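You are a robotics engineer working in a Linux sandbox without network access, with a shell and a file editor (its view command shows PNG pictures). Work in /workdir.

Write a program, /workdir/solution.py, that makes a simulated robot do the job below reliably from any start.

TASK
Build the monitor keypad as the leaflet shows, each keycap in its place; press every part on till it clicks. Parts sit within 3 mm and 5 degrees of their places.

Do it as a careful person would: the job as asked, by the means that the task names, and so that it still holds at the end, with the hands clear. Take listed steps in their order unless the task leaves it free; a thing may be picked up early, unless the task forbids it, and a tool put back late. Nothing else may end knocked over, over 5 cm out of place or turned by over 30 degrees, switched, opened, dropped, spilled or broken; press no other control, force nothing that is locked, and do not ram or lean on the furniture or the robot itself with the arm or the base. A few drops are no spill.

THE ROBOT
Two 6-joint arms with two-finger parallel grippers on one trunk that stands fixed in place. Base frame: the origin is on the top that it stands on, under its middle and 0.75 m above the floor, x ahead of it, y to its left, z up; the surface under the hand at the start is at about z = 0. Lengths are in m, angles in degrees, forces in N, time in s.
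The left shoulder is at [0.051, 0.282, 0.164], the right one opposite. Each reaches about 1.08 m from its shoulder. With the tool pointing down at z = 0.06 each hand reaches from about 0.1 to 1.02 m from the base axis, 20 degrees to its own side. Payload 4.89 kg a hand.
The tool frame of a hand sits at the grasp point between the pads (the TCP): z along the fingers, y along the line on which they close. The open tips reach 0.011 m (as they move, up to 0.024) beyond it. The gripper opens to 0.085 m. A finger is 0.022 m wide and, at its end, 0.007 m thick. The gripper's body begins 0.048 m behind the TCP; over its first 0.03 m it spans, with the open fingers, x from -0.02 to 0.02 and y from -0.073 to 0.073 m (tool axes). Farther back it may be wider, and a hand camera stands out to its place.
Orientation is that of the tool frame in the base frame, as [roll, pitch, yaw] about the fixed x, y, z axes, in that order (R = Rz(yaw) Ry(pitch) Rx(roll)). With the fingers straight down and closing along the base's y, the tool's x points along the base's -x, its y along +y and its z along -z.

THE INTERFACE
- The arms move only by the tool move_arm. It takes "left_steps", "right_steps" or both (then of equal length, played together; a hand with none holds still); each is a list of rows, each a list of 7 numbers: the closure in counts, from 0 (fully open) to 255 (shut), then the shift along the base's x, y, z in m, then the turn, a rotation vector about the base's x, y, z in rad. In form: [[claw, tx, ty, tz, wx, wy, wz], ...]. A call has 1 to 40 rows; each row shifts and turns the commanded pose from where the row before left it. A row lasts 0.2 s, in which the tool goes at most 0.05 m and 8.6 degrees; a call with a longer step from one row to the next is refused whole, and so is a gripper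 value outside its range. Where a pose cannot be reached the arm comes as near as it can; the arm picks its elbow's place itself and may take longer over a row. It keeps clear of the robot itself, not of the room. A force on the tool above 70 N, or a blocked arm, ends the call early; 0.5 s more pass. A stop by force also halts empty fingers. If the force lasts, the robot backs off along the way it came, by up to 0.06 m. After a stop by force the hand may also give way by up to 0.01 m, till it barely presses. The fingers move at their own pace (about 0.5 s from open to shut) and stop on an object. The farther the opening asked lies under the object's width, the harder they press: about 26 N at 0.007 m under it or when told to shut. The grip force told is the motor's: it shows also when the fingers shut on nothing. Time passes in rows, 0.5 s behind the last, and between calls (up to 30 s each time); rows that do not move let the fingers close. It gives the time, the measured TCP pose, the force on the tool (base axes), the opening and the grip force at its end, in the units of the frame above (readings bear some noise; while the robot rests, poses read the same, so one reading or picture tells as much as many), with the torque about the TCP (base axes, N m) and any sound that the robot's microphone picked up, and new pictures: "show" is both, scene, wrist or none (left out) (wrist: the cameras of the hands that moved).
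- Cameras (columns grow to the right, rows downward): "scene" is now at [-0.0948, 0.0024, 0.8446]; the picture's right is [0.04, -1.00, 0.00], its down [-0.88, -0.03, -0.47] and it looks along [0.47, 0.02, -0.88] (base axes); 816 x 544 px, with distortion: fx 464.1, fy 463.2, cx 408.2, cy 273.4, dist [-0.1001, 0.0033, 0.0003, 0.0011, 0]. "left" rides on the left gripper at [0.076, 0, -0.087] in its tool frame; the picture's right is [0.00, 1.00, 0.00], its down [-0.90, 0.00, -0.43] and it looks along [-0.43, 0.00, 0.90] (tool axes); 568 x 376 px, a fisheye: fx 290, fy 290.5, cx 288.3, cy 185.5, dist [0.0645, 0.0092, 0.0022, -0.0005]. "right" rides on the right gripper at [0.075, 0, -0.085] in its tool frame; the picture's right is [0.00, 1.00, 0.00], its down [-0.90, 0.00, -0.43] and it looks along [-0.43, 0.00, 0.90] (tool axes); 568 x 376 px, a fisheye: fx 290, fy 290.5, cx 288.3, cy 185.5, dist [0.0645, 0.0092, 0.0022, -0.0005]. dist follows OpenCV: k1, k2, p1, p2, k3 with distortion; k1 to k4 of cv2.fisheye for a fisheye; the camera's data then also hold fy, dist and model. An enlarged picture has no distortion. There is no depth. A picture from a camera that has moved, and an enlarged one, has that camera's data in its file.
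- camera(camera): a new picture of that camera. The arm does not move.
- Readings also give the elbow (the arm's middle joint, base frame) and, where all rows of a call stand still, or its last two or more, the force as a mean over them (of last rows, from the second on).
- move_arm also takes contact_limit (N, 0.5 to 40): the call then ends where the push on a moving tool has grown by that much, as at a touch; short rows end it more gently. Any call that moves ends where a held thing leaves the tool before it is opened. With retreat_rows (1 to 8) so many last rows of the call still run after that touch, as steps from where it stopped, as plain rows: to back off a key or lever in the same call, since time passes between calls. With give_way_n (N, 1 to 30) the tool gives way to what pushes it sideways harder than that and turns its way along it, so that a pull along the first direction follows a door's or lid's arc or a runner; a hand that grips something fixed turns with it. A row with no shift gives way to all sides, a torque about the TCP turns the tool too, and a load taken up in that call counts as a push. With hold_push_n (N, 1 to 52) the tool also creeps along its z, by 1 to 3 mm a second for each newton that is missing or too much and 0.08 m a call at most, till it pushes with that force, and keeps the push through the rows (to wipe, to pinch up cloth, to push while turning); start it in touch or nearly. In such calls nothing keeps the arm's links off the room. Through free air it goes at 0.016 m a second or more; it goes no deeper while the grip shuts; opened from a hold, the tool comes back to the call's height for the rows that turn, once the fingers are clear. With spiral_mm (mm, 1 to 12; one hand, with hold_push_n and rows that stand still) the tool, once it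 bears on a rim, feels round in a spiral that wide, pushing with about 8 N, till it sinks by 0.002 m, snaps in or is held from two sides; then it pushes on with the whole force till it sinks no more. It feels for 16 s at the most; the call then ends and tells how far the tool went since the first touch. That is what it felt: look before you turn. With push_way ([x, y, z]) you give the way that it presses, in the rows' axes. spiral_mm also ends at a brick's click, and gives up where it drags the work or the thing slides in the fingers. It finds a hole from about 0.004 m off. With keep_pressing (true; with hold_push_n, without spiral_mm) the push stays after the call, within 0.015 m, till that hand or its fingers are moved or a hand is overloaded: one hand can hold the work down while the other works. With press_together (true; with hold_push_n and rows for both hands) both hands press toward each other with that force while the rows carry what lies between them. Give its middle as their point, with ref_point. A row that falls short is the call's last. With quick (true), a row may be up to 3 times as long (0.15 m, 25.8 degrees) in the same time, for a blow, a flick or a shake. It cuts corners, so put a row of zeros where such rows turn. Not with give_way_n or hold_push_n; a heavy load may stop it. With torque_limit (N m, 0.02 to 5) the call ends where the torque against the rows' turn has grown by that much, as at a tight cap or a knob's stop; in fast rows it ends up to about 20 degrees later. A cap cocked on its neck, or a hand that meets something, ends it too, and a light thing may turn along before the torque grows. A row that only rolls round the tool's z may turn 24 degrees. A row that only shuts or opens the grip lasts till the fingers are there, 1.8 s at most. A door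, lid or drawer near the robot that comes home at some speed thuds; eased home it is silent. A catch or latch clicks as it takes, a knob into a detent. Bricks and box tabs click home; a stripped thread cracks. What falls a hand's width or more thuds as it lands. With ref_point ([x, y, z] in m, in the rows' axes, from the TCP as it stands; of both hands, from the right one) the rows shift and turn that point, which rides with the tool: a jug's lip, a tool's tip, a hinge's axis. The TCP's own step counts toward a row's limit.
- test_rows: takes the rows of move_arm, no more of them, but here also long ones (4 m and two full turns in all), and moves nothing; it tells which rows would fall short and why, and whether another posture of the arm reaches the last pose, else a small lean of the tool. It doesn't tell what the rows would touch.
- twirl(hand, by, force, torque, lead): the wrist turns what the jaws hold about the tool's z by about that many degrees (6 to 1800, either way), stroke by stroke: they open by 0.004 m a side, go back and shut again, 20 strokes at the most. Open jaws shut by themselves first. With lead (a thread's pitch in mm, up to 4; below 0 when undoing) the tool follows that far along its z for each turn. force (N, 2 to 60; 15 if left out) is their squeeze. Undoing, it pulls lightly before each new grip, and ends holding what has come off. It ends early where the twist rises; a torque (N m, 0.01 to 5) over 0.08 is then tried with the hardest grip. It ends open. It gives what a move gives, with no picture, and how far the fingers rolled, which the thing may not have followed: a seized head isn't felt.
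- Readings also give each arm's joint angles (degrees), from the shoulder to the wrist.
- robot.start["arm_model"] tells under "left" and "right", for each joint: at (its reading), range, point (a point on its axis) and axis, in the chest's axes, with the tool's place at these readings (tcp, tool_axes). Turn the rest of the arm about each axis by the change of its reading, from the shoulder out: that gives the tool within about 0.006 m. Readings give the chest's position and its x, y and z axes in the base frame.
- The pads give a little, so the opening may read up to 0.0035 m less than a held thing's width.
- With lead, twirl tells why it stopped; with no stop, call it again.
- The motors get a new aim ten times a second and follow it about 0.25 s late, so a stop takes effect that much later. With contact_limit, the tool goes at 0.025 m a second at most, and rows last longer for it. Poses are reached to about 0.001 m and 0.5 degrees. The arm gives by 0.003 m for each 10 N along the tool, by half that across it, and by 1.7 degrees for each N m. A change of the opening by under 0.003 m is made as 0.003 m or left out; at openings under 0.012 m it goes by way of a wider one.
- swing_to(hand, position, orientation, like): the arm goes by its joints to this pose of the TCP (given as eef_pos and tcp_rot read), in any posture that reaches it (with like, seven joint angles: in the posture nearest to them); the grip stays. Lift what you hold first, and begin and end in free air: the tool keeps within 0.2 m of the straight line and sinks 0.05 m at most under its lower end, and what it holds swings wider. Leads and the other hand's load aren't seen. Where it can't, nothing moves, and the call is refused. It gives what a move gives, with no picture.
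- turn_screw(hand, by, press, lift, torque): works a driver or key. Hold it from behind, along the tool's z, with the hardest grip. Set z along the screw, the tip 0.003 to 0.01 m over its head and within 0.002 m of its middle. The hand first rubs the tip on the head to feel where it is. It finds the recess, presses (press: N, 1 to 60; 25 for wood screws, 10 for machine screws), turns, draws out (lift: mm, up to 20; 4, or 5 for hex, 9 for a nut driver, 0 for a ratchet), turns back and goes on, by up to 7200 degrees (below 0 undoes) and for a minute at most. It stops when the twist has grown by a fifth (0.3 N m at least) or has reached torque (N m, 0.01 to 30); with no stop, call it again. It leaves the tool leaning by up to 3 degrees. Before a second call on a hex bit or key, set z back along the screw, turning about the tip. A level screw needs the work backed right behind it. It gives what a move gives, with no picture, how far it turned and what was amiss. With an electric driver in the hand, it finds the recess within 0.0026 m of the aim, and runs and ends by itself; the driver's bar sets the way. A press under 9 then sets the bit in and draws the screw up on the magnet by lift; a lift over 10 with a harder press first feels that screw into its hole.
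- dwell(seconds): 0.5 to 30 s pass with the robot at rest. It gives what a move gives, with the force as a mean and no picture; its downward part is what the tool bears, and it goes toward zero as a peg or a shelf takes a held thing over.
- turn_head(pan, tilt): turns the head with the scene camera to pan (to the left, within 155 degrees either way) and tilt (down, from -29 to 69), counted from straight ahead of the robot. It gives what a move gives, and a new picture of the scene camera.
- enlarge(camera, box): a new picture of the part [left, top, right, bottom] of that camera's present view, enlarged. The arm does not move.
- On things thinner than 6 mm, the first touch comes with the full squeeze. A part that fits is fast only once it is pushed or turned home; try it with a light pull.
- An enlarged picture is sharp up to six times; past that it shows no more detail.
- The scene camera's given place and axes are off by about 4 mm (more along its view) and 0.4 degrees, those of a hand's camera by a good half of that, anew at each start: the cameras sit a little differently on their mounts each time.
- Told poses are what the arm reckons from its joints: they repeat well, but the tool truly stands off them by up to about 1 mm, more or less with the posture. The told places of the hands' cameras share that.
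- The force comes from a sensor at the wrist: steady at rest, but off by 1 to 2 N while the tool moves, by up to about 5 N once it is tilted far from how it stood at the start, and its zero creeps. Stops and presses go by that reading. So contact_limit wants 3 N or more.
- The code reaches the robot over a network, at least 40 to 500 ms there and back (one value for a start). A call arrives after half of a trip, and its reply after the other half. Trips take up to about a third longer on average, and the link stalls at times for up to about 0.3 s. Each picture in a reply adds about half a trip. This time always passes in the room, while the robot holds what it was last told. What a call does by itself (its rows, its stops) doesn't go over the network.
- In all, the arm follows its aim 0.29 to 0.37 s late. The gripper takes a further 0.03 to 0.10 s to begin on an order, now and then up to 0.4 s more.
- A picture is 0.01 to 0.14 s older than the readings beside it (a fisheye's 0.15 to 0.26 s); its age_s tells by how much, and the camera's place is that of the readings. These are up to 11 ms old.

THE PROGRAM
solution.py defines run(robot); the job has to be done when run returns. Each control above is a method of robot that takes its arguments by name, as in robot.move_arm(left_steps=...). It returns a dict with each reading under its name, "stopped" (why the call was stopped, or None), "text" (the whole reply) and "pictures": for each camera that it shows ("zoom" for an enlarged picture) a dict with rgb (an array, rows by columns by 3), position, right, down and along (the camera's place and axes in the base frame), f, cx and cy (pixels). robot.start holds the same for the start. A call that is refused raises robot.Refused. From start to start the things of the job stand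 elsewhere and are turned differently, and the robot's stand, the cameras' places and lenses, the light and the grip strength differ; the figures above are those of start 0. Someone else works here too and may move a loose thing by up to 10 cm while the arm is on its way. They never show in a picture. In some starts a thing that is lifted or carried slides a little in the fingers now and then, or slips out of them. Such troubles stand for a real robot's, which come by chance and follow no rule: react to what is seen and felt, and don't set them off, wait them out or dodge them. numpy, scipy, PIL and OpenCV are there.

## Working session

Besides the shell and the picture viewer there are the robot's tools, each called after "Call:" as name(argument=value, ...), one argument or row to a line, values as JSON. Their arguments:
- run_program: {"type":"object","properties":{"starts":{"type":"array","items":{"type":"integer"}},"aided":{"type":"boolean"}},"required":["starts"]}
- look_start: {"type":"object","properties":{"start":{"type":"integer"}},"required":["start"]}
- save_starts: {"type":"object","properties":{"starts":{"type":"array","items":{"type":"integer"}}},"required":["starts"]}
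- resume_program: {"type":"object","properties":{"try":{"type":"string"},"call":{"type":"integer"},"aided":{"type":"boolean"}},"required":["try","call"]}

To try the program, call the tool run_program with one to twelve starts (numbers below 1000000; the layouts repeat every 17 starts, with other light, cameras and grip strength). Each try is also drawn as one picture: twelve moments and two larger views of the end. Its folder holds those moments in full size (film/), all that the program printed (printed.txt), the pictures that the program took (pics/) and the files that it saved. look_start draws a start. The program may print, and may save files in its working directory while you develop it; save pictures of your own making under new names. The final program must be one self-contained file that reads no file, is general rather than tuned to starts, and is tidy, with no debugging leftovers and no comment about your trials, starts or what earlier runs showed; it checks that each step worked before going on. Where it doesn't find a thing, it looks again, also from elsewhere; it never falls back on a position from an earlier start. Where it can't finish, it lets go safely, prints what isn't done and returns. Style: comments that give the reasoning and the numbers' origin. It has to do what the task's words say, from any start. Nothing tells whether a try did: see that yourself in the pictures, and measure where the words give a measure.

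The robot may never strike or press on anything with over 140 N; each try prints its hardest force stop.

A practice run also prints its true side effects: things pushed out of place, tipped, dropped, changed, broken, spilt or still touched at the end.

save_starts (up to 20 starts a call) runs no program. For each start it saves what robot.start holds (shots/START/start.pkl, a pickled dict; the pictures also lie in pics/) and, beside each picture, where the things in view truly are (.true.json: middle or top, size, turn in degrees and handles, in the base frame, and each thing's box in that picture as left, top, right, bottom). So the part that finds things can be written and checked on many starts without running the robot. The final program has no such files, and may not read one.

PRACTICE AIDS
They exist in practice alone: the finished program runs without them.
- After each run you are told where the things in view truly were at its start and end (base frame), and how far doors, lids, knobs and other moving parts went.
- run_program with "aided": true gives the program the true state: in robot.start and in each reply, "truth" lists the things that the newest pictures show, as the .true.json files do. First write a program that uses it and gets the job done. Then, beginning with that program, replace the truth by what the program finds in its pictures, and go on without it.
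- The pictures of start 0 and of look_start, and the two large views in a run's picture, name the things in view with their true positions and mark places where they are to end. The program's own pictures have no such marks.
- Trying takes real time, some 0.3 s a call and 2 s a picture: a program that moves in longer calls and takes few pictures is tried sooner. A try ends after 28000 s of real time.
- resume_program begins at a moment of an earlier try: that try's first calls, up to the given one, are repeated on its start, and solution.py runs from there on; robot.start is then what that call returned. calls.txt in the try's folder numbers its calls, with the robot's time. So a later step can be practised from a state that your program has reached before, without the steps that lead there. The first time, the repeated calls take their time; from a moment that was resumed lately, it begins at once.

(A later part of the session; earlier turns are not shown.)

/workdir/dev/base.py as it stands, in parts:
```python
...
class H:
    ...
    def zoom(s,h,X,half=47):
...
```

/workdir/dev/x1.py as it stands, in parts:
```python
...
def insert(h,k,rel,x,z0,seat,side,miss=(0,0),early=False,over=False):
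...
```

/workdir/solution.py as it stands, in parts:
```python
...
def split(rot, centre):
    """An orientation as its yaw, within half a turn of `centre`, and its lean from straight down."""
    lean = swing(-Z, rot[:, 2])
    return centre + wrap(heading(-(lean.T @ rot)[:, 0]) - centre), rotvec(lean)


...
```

Call:
run_program(
  starts=[216,217,218,219,220,301,318,337,355,373,390,407],
  aided=false,
)

```text
start 216: the program ran to its end; ended at 832 s after 511 calls; force stops 0; side effects: none; picture: runs/046_start216/film.png
truly, at the start (base frame, m): black key switch middle [0.305, 0.333, 0.015], turned -68.0 degrees; black key switch middle [0.304, 0.192, 0.015], turned 22.0 degrees; black key switch middle [0.222, 0.143, 0.015], turned -80.0 degrees; black key switch middle [0.379, 0.132, 0.015], turned 61.0 degrees; yellow keycap middle [0.262, -0.178, 0.012], turned 163.0 degrees; blue keycap middle [0.377, 0.049, 0.012], turned -1.0 degrees; green keycap middle [0.376, -0.271, 0.012], turned 134.0 degrees; red keycap middle [0.475, 0.063, 0.012], turned 26.0 degrees; blue display module middle [0.261, 0.004, 0.015], turned 117.0 degrees; black volume knob middle [0.239, -0.231, 0.015], turned 105.0 degrees; leaflet middle [0.596, 0.045, 0.133], turned -90.0 degrees; bezel clips carton middle [0.638, 0.395, 0.021], turned -96.0 degrees; feet carton middle [0.638, -0.385, 0.025], turned -83.0 degrees; grey keypad case middle [0.328, 0.045, 0.022], turned -90.0 degrees; green kit board middle [0.328, 0.045, 0.008], turned -90.0 degrees; yellow cloth middle [0.354, 0.472, 0.022], its own corners [[0.244, 0.441, 0.001], [0.368, 0.435, 0.001], [0.398, 0.552, 0.001], [0.325, 0.418, 0.022]], 18% lying open
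truly, at the end (base frame, m): black key switch middle [0.328, 0.01, 0.026], turned 0.0 degrees; black key switch middle [0.328, 0.068, 0.026], turned 0.0 degrees; black key switch middle [0.328, 0.049, 0.026], turned -90.0 degrees; black key switch middle [0.328, 0.029, 0.027], turned 90.0 degrees; yellow keycap middle [0.328, 0.068, 0.036], turned 90.0 degrees; blue keycap middle [0.328, 0.049, 0.035], turned -91.0 degrees; green keycap middle [0.328, 0.029, 0.036], turned 180.0 degrees; red keycap middle [0.328, 0.01, 0.035], turned 90.0 degrees; blue display module middle [0.328, 0.101, 0.027], turned 90.0 degrees; black volume knob middle [0.327, -0.017, 0.035], turned -166.0 degrees; yellow cloth middle [0.354, 0.472, 0.022], its own corners [[0.244, 0.441, 0.001], [0.368, 0.435, 0.001], [0.398, 0.552, 0.001], [0.325, 0.418, 0.022]], 18% lying open; feet carton middle [0.638, -0.385, 0.025], turned -83.0 degrees; bezel clips carton middle [0.638, 0.395, 0.021], turned -96.0 degrees; ribbons carton middle [0.618, -0.505, 0.025], turned -88.0 degrees; hinges carton middle [0.628, 0.515, 0.026], turned -93.0 degrees; leaflet middle [0.596, 0.045, 0.133], turned -90.0 degrees
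switch at key 1: it has moved
The keypad is built.

start 217: the program ran to its end; ended at 1033 s after 664 calls; force stops 0; side effects: none; picture: runs/046_start217/film.png
truly, at the start (base frame, m): black key switch middle [0.357, 0.252, 0.015], turned -156.0 degrees; black key switch middle [0.492, -0.016, 0.015], turned 101.0 degrees; black key switch middle [0.259, 0.132, 0.015], turned 94.0 degrees; black key switch middle [0.418, 0.19, 0.017], turned 69.0 degrees; yellow keycap middle [0.321, -0.317, 0.012], turned 164.0 degrees; blue keycap middle [0.437, -0.093, 0.012], turned 25.0 degrees; green keycap middle [0.424, -0.266, 0.012], turned -46.0 degrees; red keycap middle [0.375, -0.223, 0.012], turned -173.0 degrees; blue display module middle [0.292, -0.025, 0.015], turned 43.0 degrees; black volume knob middle [0.294, -0.272, 0.015], turned 81.0 degrees; leaflet middle [0.646, -0.005, 0.133], turned -90.0 degrees; feet carton middle [0.688, -0.435, 0.025], turned -83.0 degrees; grey keypad case middle [0.378, -0.005, 0.022], turned -90.0 degrees; green kit board middle [0.378, -0.005, 0.008], turned -90.0 degrees; ribbons carton middle [0.668, -0.555, 0.025], turned -88.0 degrees; bezel clips carton middle [0.688, 0.345, 0.021], turned -96.0 degrees
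truly, at the end (base frame, m): black key switch middle [0.378, -0.001, 0.026], turned 90.0 degrees; black key switch middle [0.379, -0.039, 0.027], turned -179.0 degrees; black key switch middle [0.378, 0.018, 0.027], turned 1.0 degrees; black key switch middle [0.378, -0.02, 0.026], turned -180.0 degrees; yellow keycap middle [0.378, 0.018, 0.036], turned 90.0 degrees; blue keycap middle [0.379, -0.001, 0.035], turned 179.0 degrees; green keycap middle [0.379, -0.02, 0.035], turned 0.0 degrees; red keycap middle [0.379, -0.039, 0.036], turned -89.0 degrees; blue display module middle [0.378, 0.052, 0.027], turned -90.0 degrees; black volume knob middle [0.379, -0.067, 0.035], turned -173.0 degrees; yellow cloth middle [0.404, 0.422, 0.022], its own corners [[0.294, 0.391, 0.001], [0.417, 0.385, 0.001], [0.448, 0.503, 0.001], [0.375, 0.368, 0.022]], 18% lying open; bezel clips carton middle [0.688, 0.345, 0.021], turned -96.0 degrees; feet carton middle [0.688, -0.435, 0.025], turned -83.0 degrees; hinges carton middle [0.678, 0.465, 0.026], turned -93.0 degrees; ribbons carton middle [0.668, -0.555, 0.025], turned -88.0 degrees
switch at key 2: it has moved
switch at key 3: it slipped out of the fingers
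switch at key 3: stopped on the way: stopped in row 19 (left hand): the held thing left the tool; the commanded pose is now the measured one
knob: stopped on the way: stopped in row 9 (right hand): the held thing left the tool; the commanded pose is now the measured one
The keypad is built.

start 218: the program ran to its end; ended at 770 s after 539 calls; force stops 0; side effects: none; picture: runs/046_start218/film.png
truly, at the start (base frame, m): black key switch middle [0.372, 0.226, 0.015], turned -11.0 degrees; black key switch middle [0.327, 0.141, 0.015], turned -105.0 degrees; black key switch middle [0.216, 0.031, 0.015], turned -73.0 degrees; black key switch middle [0.236, 0.115, 0.015], turned 43.0 degrees; yellow keycap middle [0.195, -0.27, 0.012], turned 16.0 degrees; blue keycap middle [0.266, -0.159, 0.012], turned -172.0 degrees; green keycap middle [0.309, -0.271, 0.012], turned -72.0 degrees; red keycap middle [0.398, -0.177, 0.012], turned -31.0 degrees; blue display module middle [0.203, 0.156, 0.015], turned 88.0 degrees; black volume knob middle [0.244, -0.249, 0.015], turned 123.0 degrees; leaflet middle [0.546, -0.005, 0.133], turned -90.0 degrees; feet carton middle [0.588, -0.435, 0.025], turned -83.0 degrees; bezel clips carton middle [0.588, 0.345, 0.021], turned -96.0 degrees; ribbons carton middle [0.568, -0.555, 0.025], turned -88.0 degrees; grey keypad case middle [0.278, -0.005, 0.022], turned -90.0 degrees; green kit board middle [0.278, -0.005, 0.008], turned -90.0 degrees
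truly, at the end (base frame, m): black key switch middle [0.278, -0.04, 0.026], turned 90.0 degrees; black key switch middle [0.278, -0.021, 0.026], turned 90.0 degrees; black key switch middle [0.278, -0.002, 0.027], turned 180.0 degrees; black key switch middle [0.278, 0.017, 0.026], turned 0.0 degrees; yellow keycap middle [0.278, 0.017, 0.036], turned -90.0 degrees; blue keycap middle [0.278, -0.002, 0.036], turned 91.0 degrees; green keycap middle [0.278, -0.021, 0.036], turned 0.0 degrees; red keycap middle [0.278, -0.04, 0.036], turned 90.0 degrees; blue display module middle [0.278, 0.051, 0.027], turned 89.0 degrees; black volume knob middle [0.278, -0.068, 0.035], turned -160.0 degrees; bezel clips carton middle [0.588, 0.345, 0.021], turned -96.0 degrees; feet carton middle [0.588, -0.435, 0.025], turned -83.0 degrees; hinges carton middle [0.578, 0.465, 0.026], turned -93.0 degrees; yellow cloth middle [0.304, 0.422, 0.022], its own corners [[0.194, 0.391, 0.001], [0.318, 0.385, 0.001], [0.348, 0.502, 0.001], [0.275, 0.368, 0.022]], 18% lying open; ribbons carton middle [0.568, -0.555, 0.025], turned -88.0 degrees
The keypad is built.

start 219: the program ran to its end; ended at 1183 s after 640 calls; force stops 0; side effects: none; picture: runs/046_start219/film.png
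truly, at the start (base frame, m): black key switch middle [0.31, 0.309, 0.015], turned 55.0 degrees; black key switch middle [0.382, -0.01, 0.015], turned -66.0 degrees; black key switch middle [0.171, -0.043, 0.015], turned 10.0 degrees; black key switch middle [0.407, 0.202, 0.015], turned 90.0 degrees; yellow keycap middle [0.192, -0.228, 0.012], turned 109.0 degrees; blue keycap middle [0.344, 0.127, 0.012], turned -36.0 degrees; green keycap middle [0.417, -0.274, 0.012], turned 123.0 degrees; red keycap middle [0.368, -0.141, 0.012], turned 50.0 degrees; blue display module middle [0.225, -0.077, 0.015], turned 108.0 degrees; black volume knob middle [0.24, -0.259, 0.015], turned 6.0 degrees; leaflet middle [0.546, -0.005, 0.133], turned -90.0 degrees; feet carton middle [0.588, -0.435, 0.025], turned -83.0 degrees; ribbons carton middle [0.568, -0.555, 0.025], turned -88.0 degrees; bezel clips carton middle [0.588, 0.345, 0.021], turned -96.0 degrees; grey keypad case middle [0.278, -0.005, 0.022], turned -90.0 degrees; green kit board middle [0.278, -0.005, 0.008], turned -90.0 degrees
truly, at the end (base frame, m): black key switch middle [0.279, 0.016, 0.026], turned 0.0 degrees; black key switch middle [0.279, -0.003, 0.027], turned -90.0 degrees; black key switch middle [0.279, -0.041, 0.026], turned -180.0 degrees; black key switch middle [0.279, -0.022, 0.027], turned 180.0 degrees; yellow keycap middle [0.279, 0.016, 0.036], turned 0.0 degrees; blue keycap middle [0.279, -0.003, 0.036], turned 0.0 degrees; green keycap middle [0.279, -0.022, 0.036], turned -180.0 degrees; red keycap middle [0.279, -0.041, 0.035], turned 90.0 degrees; blue display module middle [0.279, 0.05, 0.027], turned 90.0 degrees; black volume knob middle [0.279, -0.069, 0.035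], turned 91.0 degrees; bezel clips carton middle [0.588, 0.345, 0.021], turned -96.0 degrees; feet carton middle [0.588, -0.435, 0.025], turned -83.0 degrees; yellow cloth middle [0.304, 0.422, 0.022], its own corners [[0.194, 0.391, 0.001], [0.317, 0.385, 0.001], [0.348, 0.503, 0.001], [0.275, 0.368, 0.022]], 18% lying open; hinges carton middle [0.578, 0.465, 0.026], turned -93.0 degrees; ribbons carton middle [0.568, -0.555, 0.025], turned -88.0 degrees
The keypad is built.

start 220: the program ran to its end; ended at 719 s after 500 calls; force stops 0; side effects: none; picture: runs/046_start220/film.png
truly, at the start (base frame, m): black key switch middle [0.351, 0.281, 0.015], turned 64.0 degrees; black key switch middle [0.365, 0.114, 0.015], turned -2.0 degrees; black key switch middle [0.322, 0.132, 0.015], turned 112.0 degrees; black key switch middle [0.407, 0.109, 0.015], turned -87.0 degrees; yellow keycap middle [0.364, -0.225, 0.012], turned -66.0 degrees; blue keycap middle [0.44, -0.134, 0.012], turned 34.0 degrees; green keycap middle [0.395, -0.283, 0.012], turned 170.0 degrees; red keycap middle [0.37, -0.152, 0.012], turned 80.0 degrees; blue display module middle [0.231, 0.189, 0.015], turned -11.0 degrees; black volume knob middle [0.314, -0.278, 0.015], turned 176.0 degrees; bezel clips carton middle [0.688, 0.345, 0.021], turned -96.0 degrees; hinges carton middle [0.678, 0.465, 0.026], turned -93.0 degrees; leaflet middle [0.646, -0.005, 0.133], turned -90.0 degrees; yellow cloth middle [0.404, 0.422, 0.022], its own corners [[0.294, 0.391, 0.001], [0.417, 0.385, 0.001], [0.448, 0.503, 0.001], [0.375, 0.368, 0.022]], 18% lying open; grey keypad case middle [0.378, -0.005, 0.022], turned -90.0 degrees; green kit board middle [0.378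, -0.005, 0.008], turned -90.0 degrees
truly, at the end (base frame, m): black key switch middle [0.379, -0.041, 0.026], turned -180.0 degrees; black key switch middle [0.379, -0.022, 0.026], turned -180.0 degrees; black key switch middle [0.379, 0.016, 0.027], turned 90.0 degrees; black key switch middle [0.379, -0.003, 0.026], turned -90.0 degrees; yellow keycap middle [0.379, 0.016, 0.036], turned 179.0 degrees; blue keycap middle [0.379, -0.003, 0.035], turned -90.0 degrees; green keycap middle [0.379, -0.022, 0.035], turned -90.0 degrees; red keycap middle [0.379, -0.041, 0.036], turned -180.0 degrees; blue display module middle [0.379, 0.05, 0.027], turned -90.0 degrees; black volume knob middle [0.379, -0.069, 0.035], turned -92.0 degrees; yellow cloth middle [0.404, 0.422, 0.022], its own corners [[0.294, 0.391, 0.001], [0.417, 0.385, 0.001], [0.448, 0.503, 0.001], [0.375, 0.368, 0.022]], 18% lying open; bezel clips carton middle [0.688, 0.345, 0.021], turned -96.0 degrees; hinges carton middle [0.678, 0.465, 0.026], turned -93.0 degrees; feet carton middle [0.688, -0.435, 0.025], turned -83.0 degrees; ribbons carton middle [0.668, -0.555, 0.025], turned -88.0 degrees
The keypad is built.

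start 301: the program ran to its end; ended at 1012 s after 524 calls; force stops 0; side effects: none; picture: runs/046_start301/film.png
truly, at the start (base frame, m): black key switch middle [0.305, 0.333, 0.015], turned -68.0 degrees; black key switch middle [0.304, 0.192, 0.015], turned 22.0 degrees; black key switch middle [0.222, 0.143, 0.015], turned -80.0 degrees; black key switch middle [0.379, 0.132, 0.015], turned 61.0 degrees; yellow keycap middle [0.262, -0.178, 0.012], turned 163.0 degrees; blue keycap middle [0.377, 0.049, 0.012], turned -1.0 degrees; green keycap middle [0.376, -0.271, 0.012], turned 134.0 degrees; red keycap middle [0.475, 0.063, 0.012], turned 26.0 degrees; blue display module middle [0.261, 0.004, 0.015], turned 117.0 degrees; black volume knob middle [0.239, -0.231, 0.015], turned 105.0 degrees; leaflet middle [0.596, 0.045, 0.133], turned -90.0 degrees; bezel clips carton middle [0.638, 0.395, 0.021], turned -96.0 degrees; feet carton middle [0.638, -0.385, 0.025], turned -83.0 degrees; grey keypad case middle [0.328, 0.045, 0.022], turned -90.0 degrees; green kit board middle [0.328, 0.045, 0.008], turned -90.0 degrees; yellow cloth middle [0.354, 0.472, 0.022], its own corners [[0.244, 0.441, 0.001], [0.368, 0.435, 0.001], [0.398, 0.552, 0.001], [0.325, 0.418, 0.022]], 18% lying open
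truly, at the end (base frame, m): black key switch middle [0.329, 0.029, 0.026], turned 0.0 degrees; black key switch middle [0.329, 0.067, 0.026], turned 90.0 degrees; black key switch middle [0.329, 0.048, 0.026], turned -90.0 degrees; black key switch middle [0.329, 0.01, 0.026], turned 90.0 degrees; yellow keycap middle [0.329, 0.067, 0.036], turned 90.0 degrees; blue keycap middle [0.329, 0.048, 0.035], turned -90.0 degrees; green keycap middle [0.329, 0.029, 0.035], turned 180.0 degrees; red keycap middle [0.329, 0.009, 0.035], turned -180.0 degrees; blue display module middle [0.329, 0.101, 0.027], turned 90.0 degrees; black volume knob middle [0.329, -0.018, 0.035], turned -165.0 degrees; yellow cloth middle [0.354, 0.472, 0.022], its own corners [[0.244, 0.441, 0.001], [0.368, 0.435, 0.001], [0.398, 0.552, 0.001], [0.325, 0.418, 0.022]], 18% lying open; feet carton middle [0.638, -0.385, 0.025], turned -83.0 degrees; bezel clips carton middle [0.638, 0.395, 0.021], turned -96.0 degrees; ribbons carton middle [0.618, -0.505, 0.025], turned -88.0 degrees; hinges carton middle [0.628, 0.515, 0.026], turned -93.0 degrees; leaflet middle [0.596, 0.045, 0.133], turned -90.0 degrees
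red keycap at key 4: stopped on the way: stopped in row 7 (right hand): the held thing left the tool; the commanded pose is now the measured one
The keypad is built.

start 318: the program ran to its end; ended at 792 s after 515 calls; force stops 0; side effects: none; picture: runs/046_start318/film.png
truly, at the start (base frame, m): black key switch middle [0.305, 0.333, 0.015], turned -68.0 degrees; black key switch middle [0.304, 0.192, 0.015], turned 22.0 degrees; black key switch middle [0.222, 0.143, 0.015], turned -80.0 degrees; black key switch middle [0.379, 0.132, 0.015], turned 61.0 degrees; yellow keycap middle [0.262, -0.178, 0.012], turned 163.0 degrees; blue keycap middle [0.377, 0.049, 0.012], turned -1.0 degrees; green keycap middle [0.376, -0.271, 0.012], turned 134.0 degrees; red keycap middle [0.475, 0.063, 0.012], turned 26.0 degrees; blue display module middle [0.261, 0.004, 0.015], turned 117.0 degrees; black volume knob middle [0.239, -0.231, 0.015], turned 105.0 degrees; leaflet middle [0.596, 0.045, 0.133], turned -90.0 degrees; bezel clips carton middle [0.638, 0.395, 0.021], turned -96.0 degrees; feet carton middle [0.638, -0.385, 0.025], turned -83.0 degrees; grey keypad case middle [0.328, 0.045, 0.022], turned -90.0 degrees; green kit board middle [0.328, 0.045, 0.008], turned -90.0 degrees; yellow cloth middle [0.354, 0.472, 0.022], its own corners [[0.244, 0.441, 0.001], [0.368, 0.435, 0.001], [0.398, 0.552, 0.001], [0.325, 0.418, 0.022]], 18% lying open
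truly, at the end (base frame, m): black key switch middle [0.329, 0.028, 0.026], turned 0.0 degrees; black key switch middle [0.329, 0.066, 0.026], turned -90.0 degrees; black key switch middle [0.329, 0.047, 0.026], turned -90.0 degrees; black key switch middle [0.329, 0.009, 0.026], turned 90.0 degrees; yellow keycap middle [0.329, 0.066, 0.036], turned 90.0 degrees; blue keycap middle [0.329, 0.048, 0.036], turned -90.0 degrees; green keycap middle [0.329, 0.028, 0.035], turned 180.0 degrees; red keycap middle [0.329, 0.009, 0.036], turned 90.0 degrees; blue display module middle [0.329, 0.1, 0.027], turned 90.0 degrees; black volume knob middle [0.328, -0.019, 0.035], turned 167.0 degrees; yellow cloth middle [0.354, 0.472, 0.022], its own corners [[0.244, 0.441, 0.001], [0.368, 0.435, 0.001], [0.398, 0.552, 0.001], [0.325, 0.418, 0.022]], 18% lying open; feet carton middle [0.638, -0.385, 0.025], turned -83.0 degrees; bezel clips carton middle [0.638, 0.395, 0.021], turned -96.0 degrees; ribbons carton middle [0.618, -0.505, 0.025], turned -88.0 degrees; hinges carton middle [0.628, 0.515, 0.026], turned -93.0 degrees; leaflet middle [0.596, 0.045, 0.133], turned -90.0 degrees
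knob: it has moved
The keypad is built.

start 337: the program ran to its end; ended at 809 s after 547 calls; force stops 0; side effects: none; picture: runs/046_start337/film.png
truly, at the start (base frame, m): black key switch middle [0.372, 0.226, 0.015], turned -11.0 degrees; black key switch middle [0.327, 0.141, 0.015], turned -105.0 degrees; black key switch middle [0.216, 0.031, 0.015], turned -73.0 degrees; black key switch middle [0.236, 0.115, 0.015], turned 43.0 degrees; yellow keycap middle [0.195, -0.27, 0.012], turned 16.0 degrees; blue keycap middle [0.266, -0.159, 0.012], turned -172.0 degrees; green keycap middle [0.309, -0.271, 0.012], turned -72.0 degrees; red keycap middle [0.398, -0.177, 0.012], turned -31.0 degrees; blue display module middle [0.203, 0.156, 0.015], turned 88.0 degrees; black volume knob middle [0.244, -0.249, 0.015], turned 123.0 degrees; leaflet middle [0.546, -0.005, 0.133], turned -90.0 degrees; bezel clips carton middle [0.588, 0.345, 0.021], turned -96.0 degrees; feet carton middle [0.588, -0.435, 0.025], turned -83.0 degrees; grey keypad case middle [0.278, -0.005, 0.022], turned -90.0 degrees; hinges carton middle [0.578, 0.465, 0.026], turned -93.0 degrees; green kit board middle [0.278, -0.005, 0.008], turned -90.0 degrees
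truly, at the end (base frame, m): black key switch middle [0.279, -0.041, 0.027], turned 90.0 degrees; black key switch middle [0.279, -0.022, 0.026], turned 90.0 degrees; black key switch middle [0.279, 0.016, 0.027], turned -180.0 degrees; black key switch middle [0.279, -0.003, 0.026], turned 0.0 degrees; yellow keycap middle [0.279, 0.017, 0.036], turned -90.0 degrees; blue keycap middle [0.279, -0.003, 0.035], turned 90.0 degrees; green keycap middle [0.279, -0.022, 0.036], turned -1.0 degrees; red keycap middle [0.279, -0.041, 0.036], turned 89.0 degrees; blue display module middle [0.279, 0.051, 0.027], turned 90.0 degrees; black volume knob middle [0.279, -0.069, 0.035], turned -146.0 degrees; bezel clips carton middle [0.588, 0.345, 0.021], turned -96.0 degrees; feet carton middle [0.588, -0.435, 0.025], turned -83.0 degrees; yellow cloth middle [0.304, 0.422, 0.022], its own corners [[0.194, 0.391, 0.001], [0.318, 0.385, 0.001], [0.348, 0.502, 0.001], [0.275, 0.368, 0.022]], 18% lying open; hinges carton middle [0.578, 0.465, 0.026], turned -93.0 degrees; ribbons carton middle [0.568, -0.555, 0.025], turned -88.0 degrees
The keypad is built.

start 355: the program ran to its end; ended at 940 s after 601 calls; force stops 0; side effects: none; picture: runs/046_start355/film.png
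truly, at the start (base frame, m): black key switch middle [0.31, 0.309, 0.015], turned 55.0 degrees; black key switch middle [0.382, -0.01, 0.015], turned -66.0 degrees; black key switch middle [0.171, -0.043, 0.015], turned 10.0 degrees; black key switch middle [0.407, 0.202, 0.015], turned 90.0 degrees; yellow keycap middle [0.192, -0.228, 0.012], turned 109.0 degrees; blue keycap middle [0.344, 0.127, 0.012], turned -36.0 degrees; green keycap middle [0.417, -0.274, 0.012], turned 123.0 degrees; red keycap middle [0.368, -0.141, 0.012], turned 50.0 degrees; blue display module middle [0.225, -0.077, 0.015], turned 108.0 degrees; black volume knob middle [0.24, -0.259, 0.015], turned 6.0 degrees; leaflet middle [0.546, -0.005, 0.133], turned -90.0 degrees; feet carton middle [0.588, -0.435, 0.025], turned -83.0 degrees; ribbons carton middle [0.568, -0.555, 0.025], turned -88.0 degrees; bezel clips carton middle [0.588, 0.345, 0.021], turned -96.0 degrees; grey keypad case middle [0.278, -0.005, 0.022], turned -90.0 degrees; green kit board middle [0.278, -0.005, 0.008], turned -90.0 degrees
truly, at the end (base frame, m): black key switch middle [0.278, 0.016, 0.026], turned 0.0 degrees; black key switch middle [0.278, -0.022, 0.027], turned 90.0 degrees; black key switch middle [0.278, -0.041, 0.026], turned 180.0 degrees; black key switch middle [0.278, -0.003, 0.026], turned 0.0 degrees; yellow keycap middle [0.278, 0.017, 0.036], turned 0.0 degrees; blue keycap middle [0.278, -0.003, 0.035], turned 0.0 degrees; green keycap middle [0.278, -0.022, 0.036], turned 178.0 degrees; red keycap middle [0.278, -0.041, 0.036], turned 90.0 degrees; blue display module middle [0.278, 0.05, 0.027], turned 90.0 degrees; black volume knob middle [0.278, -0.069, 0.035], turned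 144.0 degrees; bezel clips carton middle [0.588, 0.345, 0.021], turned -96.0 degrees; feet carton middle [0.588, -0.435, 0.025], turned -83.0 degrees; yellow cloth middle [0.304, 0.422, 0.022], its own corners [[0.194, 0.391, 0.001], [0.317, 0.385, 0.001], [0.348, 0.503, 0.001], [0.275, 0.368, 0.022]], 18% lying open; hinges carton middle [0.578, 0.465, 0.026], turned -93.0 degrees; ribbons carton middle [0.568, -0.555, 0.025], turned -88.0 degrees
switch at key 2: it has moved
The keypad is built.

start 373: the program ran to its end; ended at 902 s after 513 calls; force stops 0; side effects: none; picture: runs/046_start373/film.png
truly, at the start (base frame, m): black key switch middle [0.351, 0.281, 0.015], turned 64.0 degrees; black key switch middle [0.365, 0.114, 0.015], turned -2.0 degrees; black key switch middle [0.322, 0.132, 0.015], turned 112.0 degrees; black key switch middle [0.407, 0.109, 0.015], turned -88.0 degrees; yellow keycap middle [0.364, -0.225, 0.012], turned -66.0 degrees; blue keycap middle [0.44, -0.134, 0.012], turned 34.0 degrees; green keycap middle [0.395, -0.283, 0.012], turned 169.0 degrees; red keycap middle [0.37, -0.152, 0.012], turned 80.0 degrees; blue display module middle [0.231, 0.189, 0.015], turned -11.0 degrees; black volume knob middle [0.314, -0.278, 0.015], turned 176.0 degrees; bezel clips carton middle [0.688, 0.345, 0.021], turned -96.0 degrees; leaflet middle [0.646, -0.005, 0.133], turned -90.0 degrees; yellow cloth middle [0.404, 0.422, 0.022], its own corners [[0.294, 0.391, 0.001], [0.418, 0.385, 0.001], [0.448, 0.502, 0.001], [0.375, 0.368, 0.022]], 18% lying open; hinges carton middle [0.678, 0.465, 0.026], turned -93.0 degrees; feet carton middle [0.688, -0.435, 0.025], turned -83.0 degrees; grey keypad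 case middle [0.378, -0.005, 0.022], turned -90.0 degrees
truly, at the end (base frame, m): black key switch middle [0.379, -0.041, 0.027], turned 180.0 degrees; black key switch middle [0.379, -0.003, 0.027], turned 0.0 degrees; black key switch middle [0.379, 0.016, 0.027], turned 90.0 degrees; black key switch middle [0.379, -0.022, 0.027], turned 90.0 degrees; yellow keycap middle [0.379, 0.016, 0.036], turned 180.0 degrees; blue keycap middle [0.379, -0.003, 0.036], turned -90.0 degrees; green keycap middle [0.379, -0.022, 0.036], turned -90.0 degrees; red keycap middle [0.379, -0.041, 0.036], turned 180.0 degrees; blue display module middle [0.379, 0.051, 0.027], turned -90.0 degrees; black volume knob middle [0.379, -0.069, 0.035], turned -90.0 degrees; yellow cloth middle [0.404, 0.422, 0.022], its own corners [[0.294, 0.391, 0.001], [0.418, 0.385, 0.001], [0.448, 0.502, 0.001], [0.375, 0.368, 0.022]], 18% lying open; bezel clips carton middle [0.688, 0.345, 0.021], turned -96.0 degrees; feet carton middle [0.688, -0.435, 0.025], turned -83.0 degrees; hinges carton middle [0.678, 0.465, 0.026], turned -93.0 degrees; ribbons carton middle [0.668, -0.555, 0.025], turned -88.0 degrees
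The keypad is built.

start 390: the program ran to its end; ended at 807 s after 506 calls; force stops 0; side effects: none; picture: runs/046_start390/film.png
truly, at the start (base frame, m): black key switch middle [0.351, 0.281, 0.015], turned 64.0 degrees; black key switch middle [0.365, 0.114, 0.015], turned -2.0 degrees; black key switch middle [0.322, 0.132, 0.015], turned 112.0 degrees; black key switch middle [0.407, 0.109, 0.015], turned -88.0 degrees; yellow keycap middle [0.364, -0.225, 0.012], turned -66.0 degrees; blue keycap middle [0.44, -0.134, 0.012], turned 34.0 degrees; green keycap middle [0.395, -0.283, 0.012], turned 169.0 degrees; red keycap middle [0.37, -0.152, 0.012], turned 80.0 degrees; blue display module middle [0.231, 0.189, 0.015], turned -11.0 degrees; black volume knob middle [0.314, -0.278, 0.015], turned 176.0 degrees; bezel clips carton middle [0.688, 0.345, 0.021], turned -96.0 degrees; hinges carton middle [0.678, 0.465, 0.026], turned -93.0 degrees; leaflet middle [0.646, -0.005, 0.133], turned -90.0 degrees; yellow cloth middle [0.404, 0.422, 0.022], its own corners [[0.294, 0.391, 0.001], [0.418, 0.385, 0.001], [0.448, 0.502, 0.001], [0.375, 0.368, 0.022]], 18% lying open; feet carton middle [0.688, -0.435, 0.025], turned -83.0 degrees; grey keypad case middle [0.378, -0.005, 0.022], turned -90.0 degrees
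truly, at the end (base frame, m): black key switch middle [0.379, -0.041, 0.027], turned 180.0 degrees; black key switch middle [0.379, -0.022, 0.026], turned 180.0 degrees; black key switch middle [0.379, 0.016, 0.027], turned 90.0 degrees; black key switch middle [0.379, -0.003, 0.027], turned -90.0 degrees; yellow keycap middle [0.379, 0.016, 0.036], turned 180.0 degrees; blue keycap middle [0.379, -0.003, 0.036], turned -90.0 degrees; green keycap middle [0.379, -0.022, 0.036], turned -90.0 degrees; red keycap middle [0.379, -0.041, 0.036], turned 180.0 degrees; blue display module middle [0.379, 0.051, 0.027], turned -90.0 degrees; black volume knob middle [0.378, -0.069, 0.035], turned -91.0 degrees; yellow cloth middle [0.404, 0.422, 0.022], its own corners [[0.294, 0.391, 0.001], [0.418, 0.385, 0.001], [0.448, 0.502, 0.001], [0.375, 0.368, 0.022]], 18% lying open; bezel clips carton middle [0.688, 0.345, 0.021], turned -96.0 degrees; feet carton middle [0.688, -0.435, 0.025], turned -83.0 degrees; hinges carton middle [0.678, 0.465, 0.026], turned -93.0 degrees; ribbons carton middle [0.668, -0.555, 0.025], turned -88.0 degrees
The keypad is built.

start 407: the program ran to its end; ended at 860 s after 501 calls; force stops 0; side effects: none; picture: runs/046_start407/film.png
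truly, at the start (base frame, m): black key switch middle [0.351, 0.281, 0.015], turned 64.0 degrees; black key switch middle [0.365, 0.114, 0.015], turned -2.0 degrees; black key switch middle [0.322, 0.132, 0.015], turned 112.0 degrees; black key switch middle [0.407, 0.109, 0.015], turned -88.0 degrees; yellow keycap middle [0.364, -0.225, 0.012], turned -66.0 degrees; blue keycap middle [0.44, -0.134, 0.012], turned 34.0 degrees; green keycap middle [0.395, -0.283, 0.012], turned 169.0 degrees; red keycap middle [0.37, -0.152, 0.012], turned 80.0 degrees; blue display module middle [0.231, 0.189, 0.015], turned -11.0 degrees; black volume knob middle [0.314, -0.278, 0.015], turned 176.0 degrees; leaflet middle [0.646, -0.005, 0.133], turned -90.0 degrees; bezel clips carton middle [0.688, 0.345, 0.021], turned -96.0 degrees; hinges carton middle [0.678, 0.465, 0.026], turned -93.0 degrees; grey keypad case middle [0.378, -0.005, 0.022], turned -90.0 degrees; green kit board middle [0.378, -0.005, 0.008], turned -90.0 degrees; yellow cloth middle [0.404, 0.422, 0.022], its own corners [[0.294, 0.391, 0.001], [0.418, 0.385, 0.001], [0.448, 0.502, 0.001], [0.375, 0.368, 0.022]], 18% lying open
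truly, at the end (base frame, m): black key switch middle [0.379, -0.041, 0.027], turned 180.0 degrees; black key switch middle [0.379, -0.003, 0.027], turned 0.0 degrees; black key switch middle [0.379, 0.016, 0.026], turned 90.0 degrees; black key switch middle [0.379, -0.022, 0.026], turned 90.0 degrees; yellow keycap middle [0.379, 0.016, 0.035], turned 180.0 degrees; blue keycap middle [0.379, -0.003, 0.036], turned -90.0 degrees; green keycap middle [0.379, -0.022, 0.036], turned -90.0 degrees; red keycap middle [0.379, -0.041, 0.036], turned 180.0 degrees; blue display module middle [0.379, 0.05, 0.027], turned -90.0 degrees; black volume knob middle [0.379, -0.069, 0.035], turned -91.0 degrees; yellow cloth middle [0.404, 0.422, 0.022], its own corners [[0.294, 0.391, 0.001], [0.418, 0.385, 0.001], [0.448, 0.502, 0.001], [0.375, 0.368, 0.022]], 18% lying open; bezel clips carton middle [0.688, 0.345, 0.021], turned -96.0 degrees; hinges carton middle [0.678, 0.465, 0.026], turned -93.0 degrees; feet carton middle [0.688, -0.435, 0.025], turned -83.0 degrees; ribbons carton middle [0.668, -0.555, 0.025], turned -88.0 degrees
The keypad is built.
```

```bash
cd /workdir && python3 - <<'EOF'
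import glob
from PIL import Image
d='runs/046_start217/pics/'
z=sorted(glob.glob(d+'*zoom.png'), key=lambda p:int(p.split('/')[-1].split('_')[0]))
ims=[Image.open(p).convert('RGB') for p in (z[1], z[-2], z[-1])]
f=Image.open(sorted(glob.glob('runs/046_start217/film/*'))[-1]).convert('RGB'); w,h=f.size
ims.insert(1,f.crop((int(w*.3),int(h*.1),int(w*.7),int(h*.6))))
out=Image.new('RGB',(1400,940))
for i,im in enumerate(ims): out.paste(im.resize((700,470),Image.LANCZOS),((i%2)*700,(i//2)*470))
out.save('/tmp/end.png')
EOF
cat runs/04[56]_start*/printed.txt | sed 's/^[^:]*: //' | cut -c1-40 | sort | uniq -c; grep -l "left the tool\|slipped" runs/04[56]_start*/printed.txt; cmp solution.py runs/046_start407/solution.py && cmp solution.py runs/045_start204/solution.py && echo same file
```

```text
     24 The keypad is built.
      8 it has moved
      1 it slipped out of the fingers
      1 stopped on the way: stopped in row 18 (l
      1 stopped on the way: stopped in row 19 (l
      1 stopped on the way: stopped in row 20 (l
      1 stopped on the way: stopped in row 7 (ri
      2 stopped on the way: stopped in row 9 (ri
      1 the fingers did not get it
runs/045_start205/printed.txt
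runs/045_start208/printed.txt
runs/045_start215/printed.txt
runs/046_start217/printed.txt
runs/046_start301/printed.txt
same file
```

View /tmp/end.png

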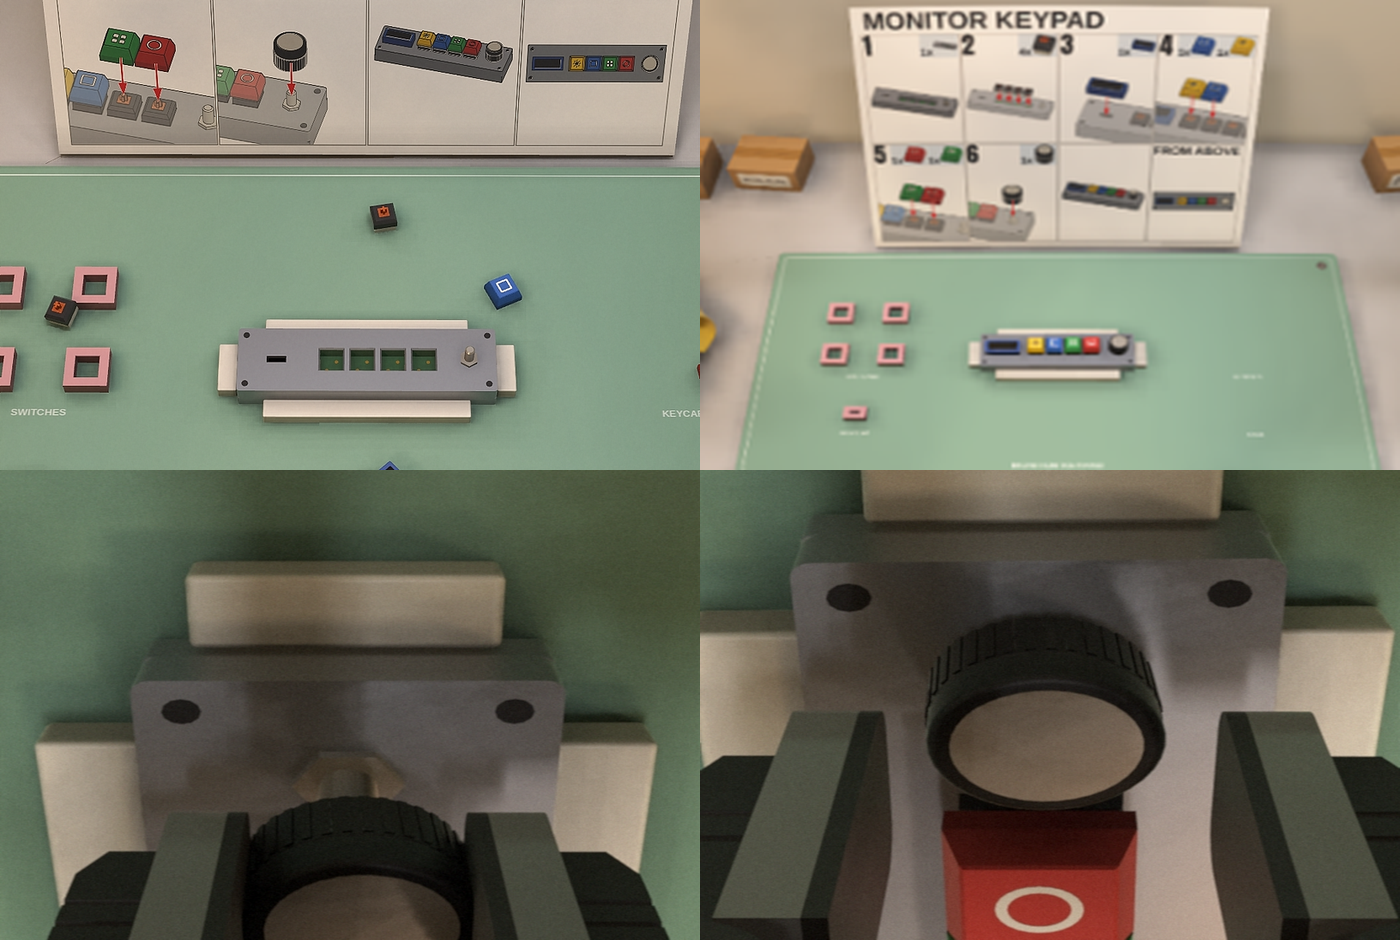

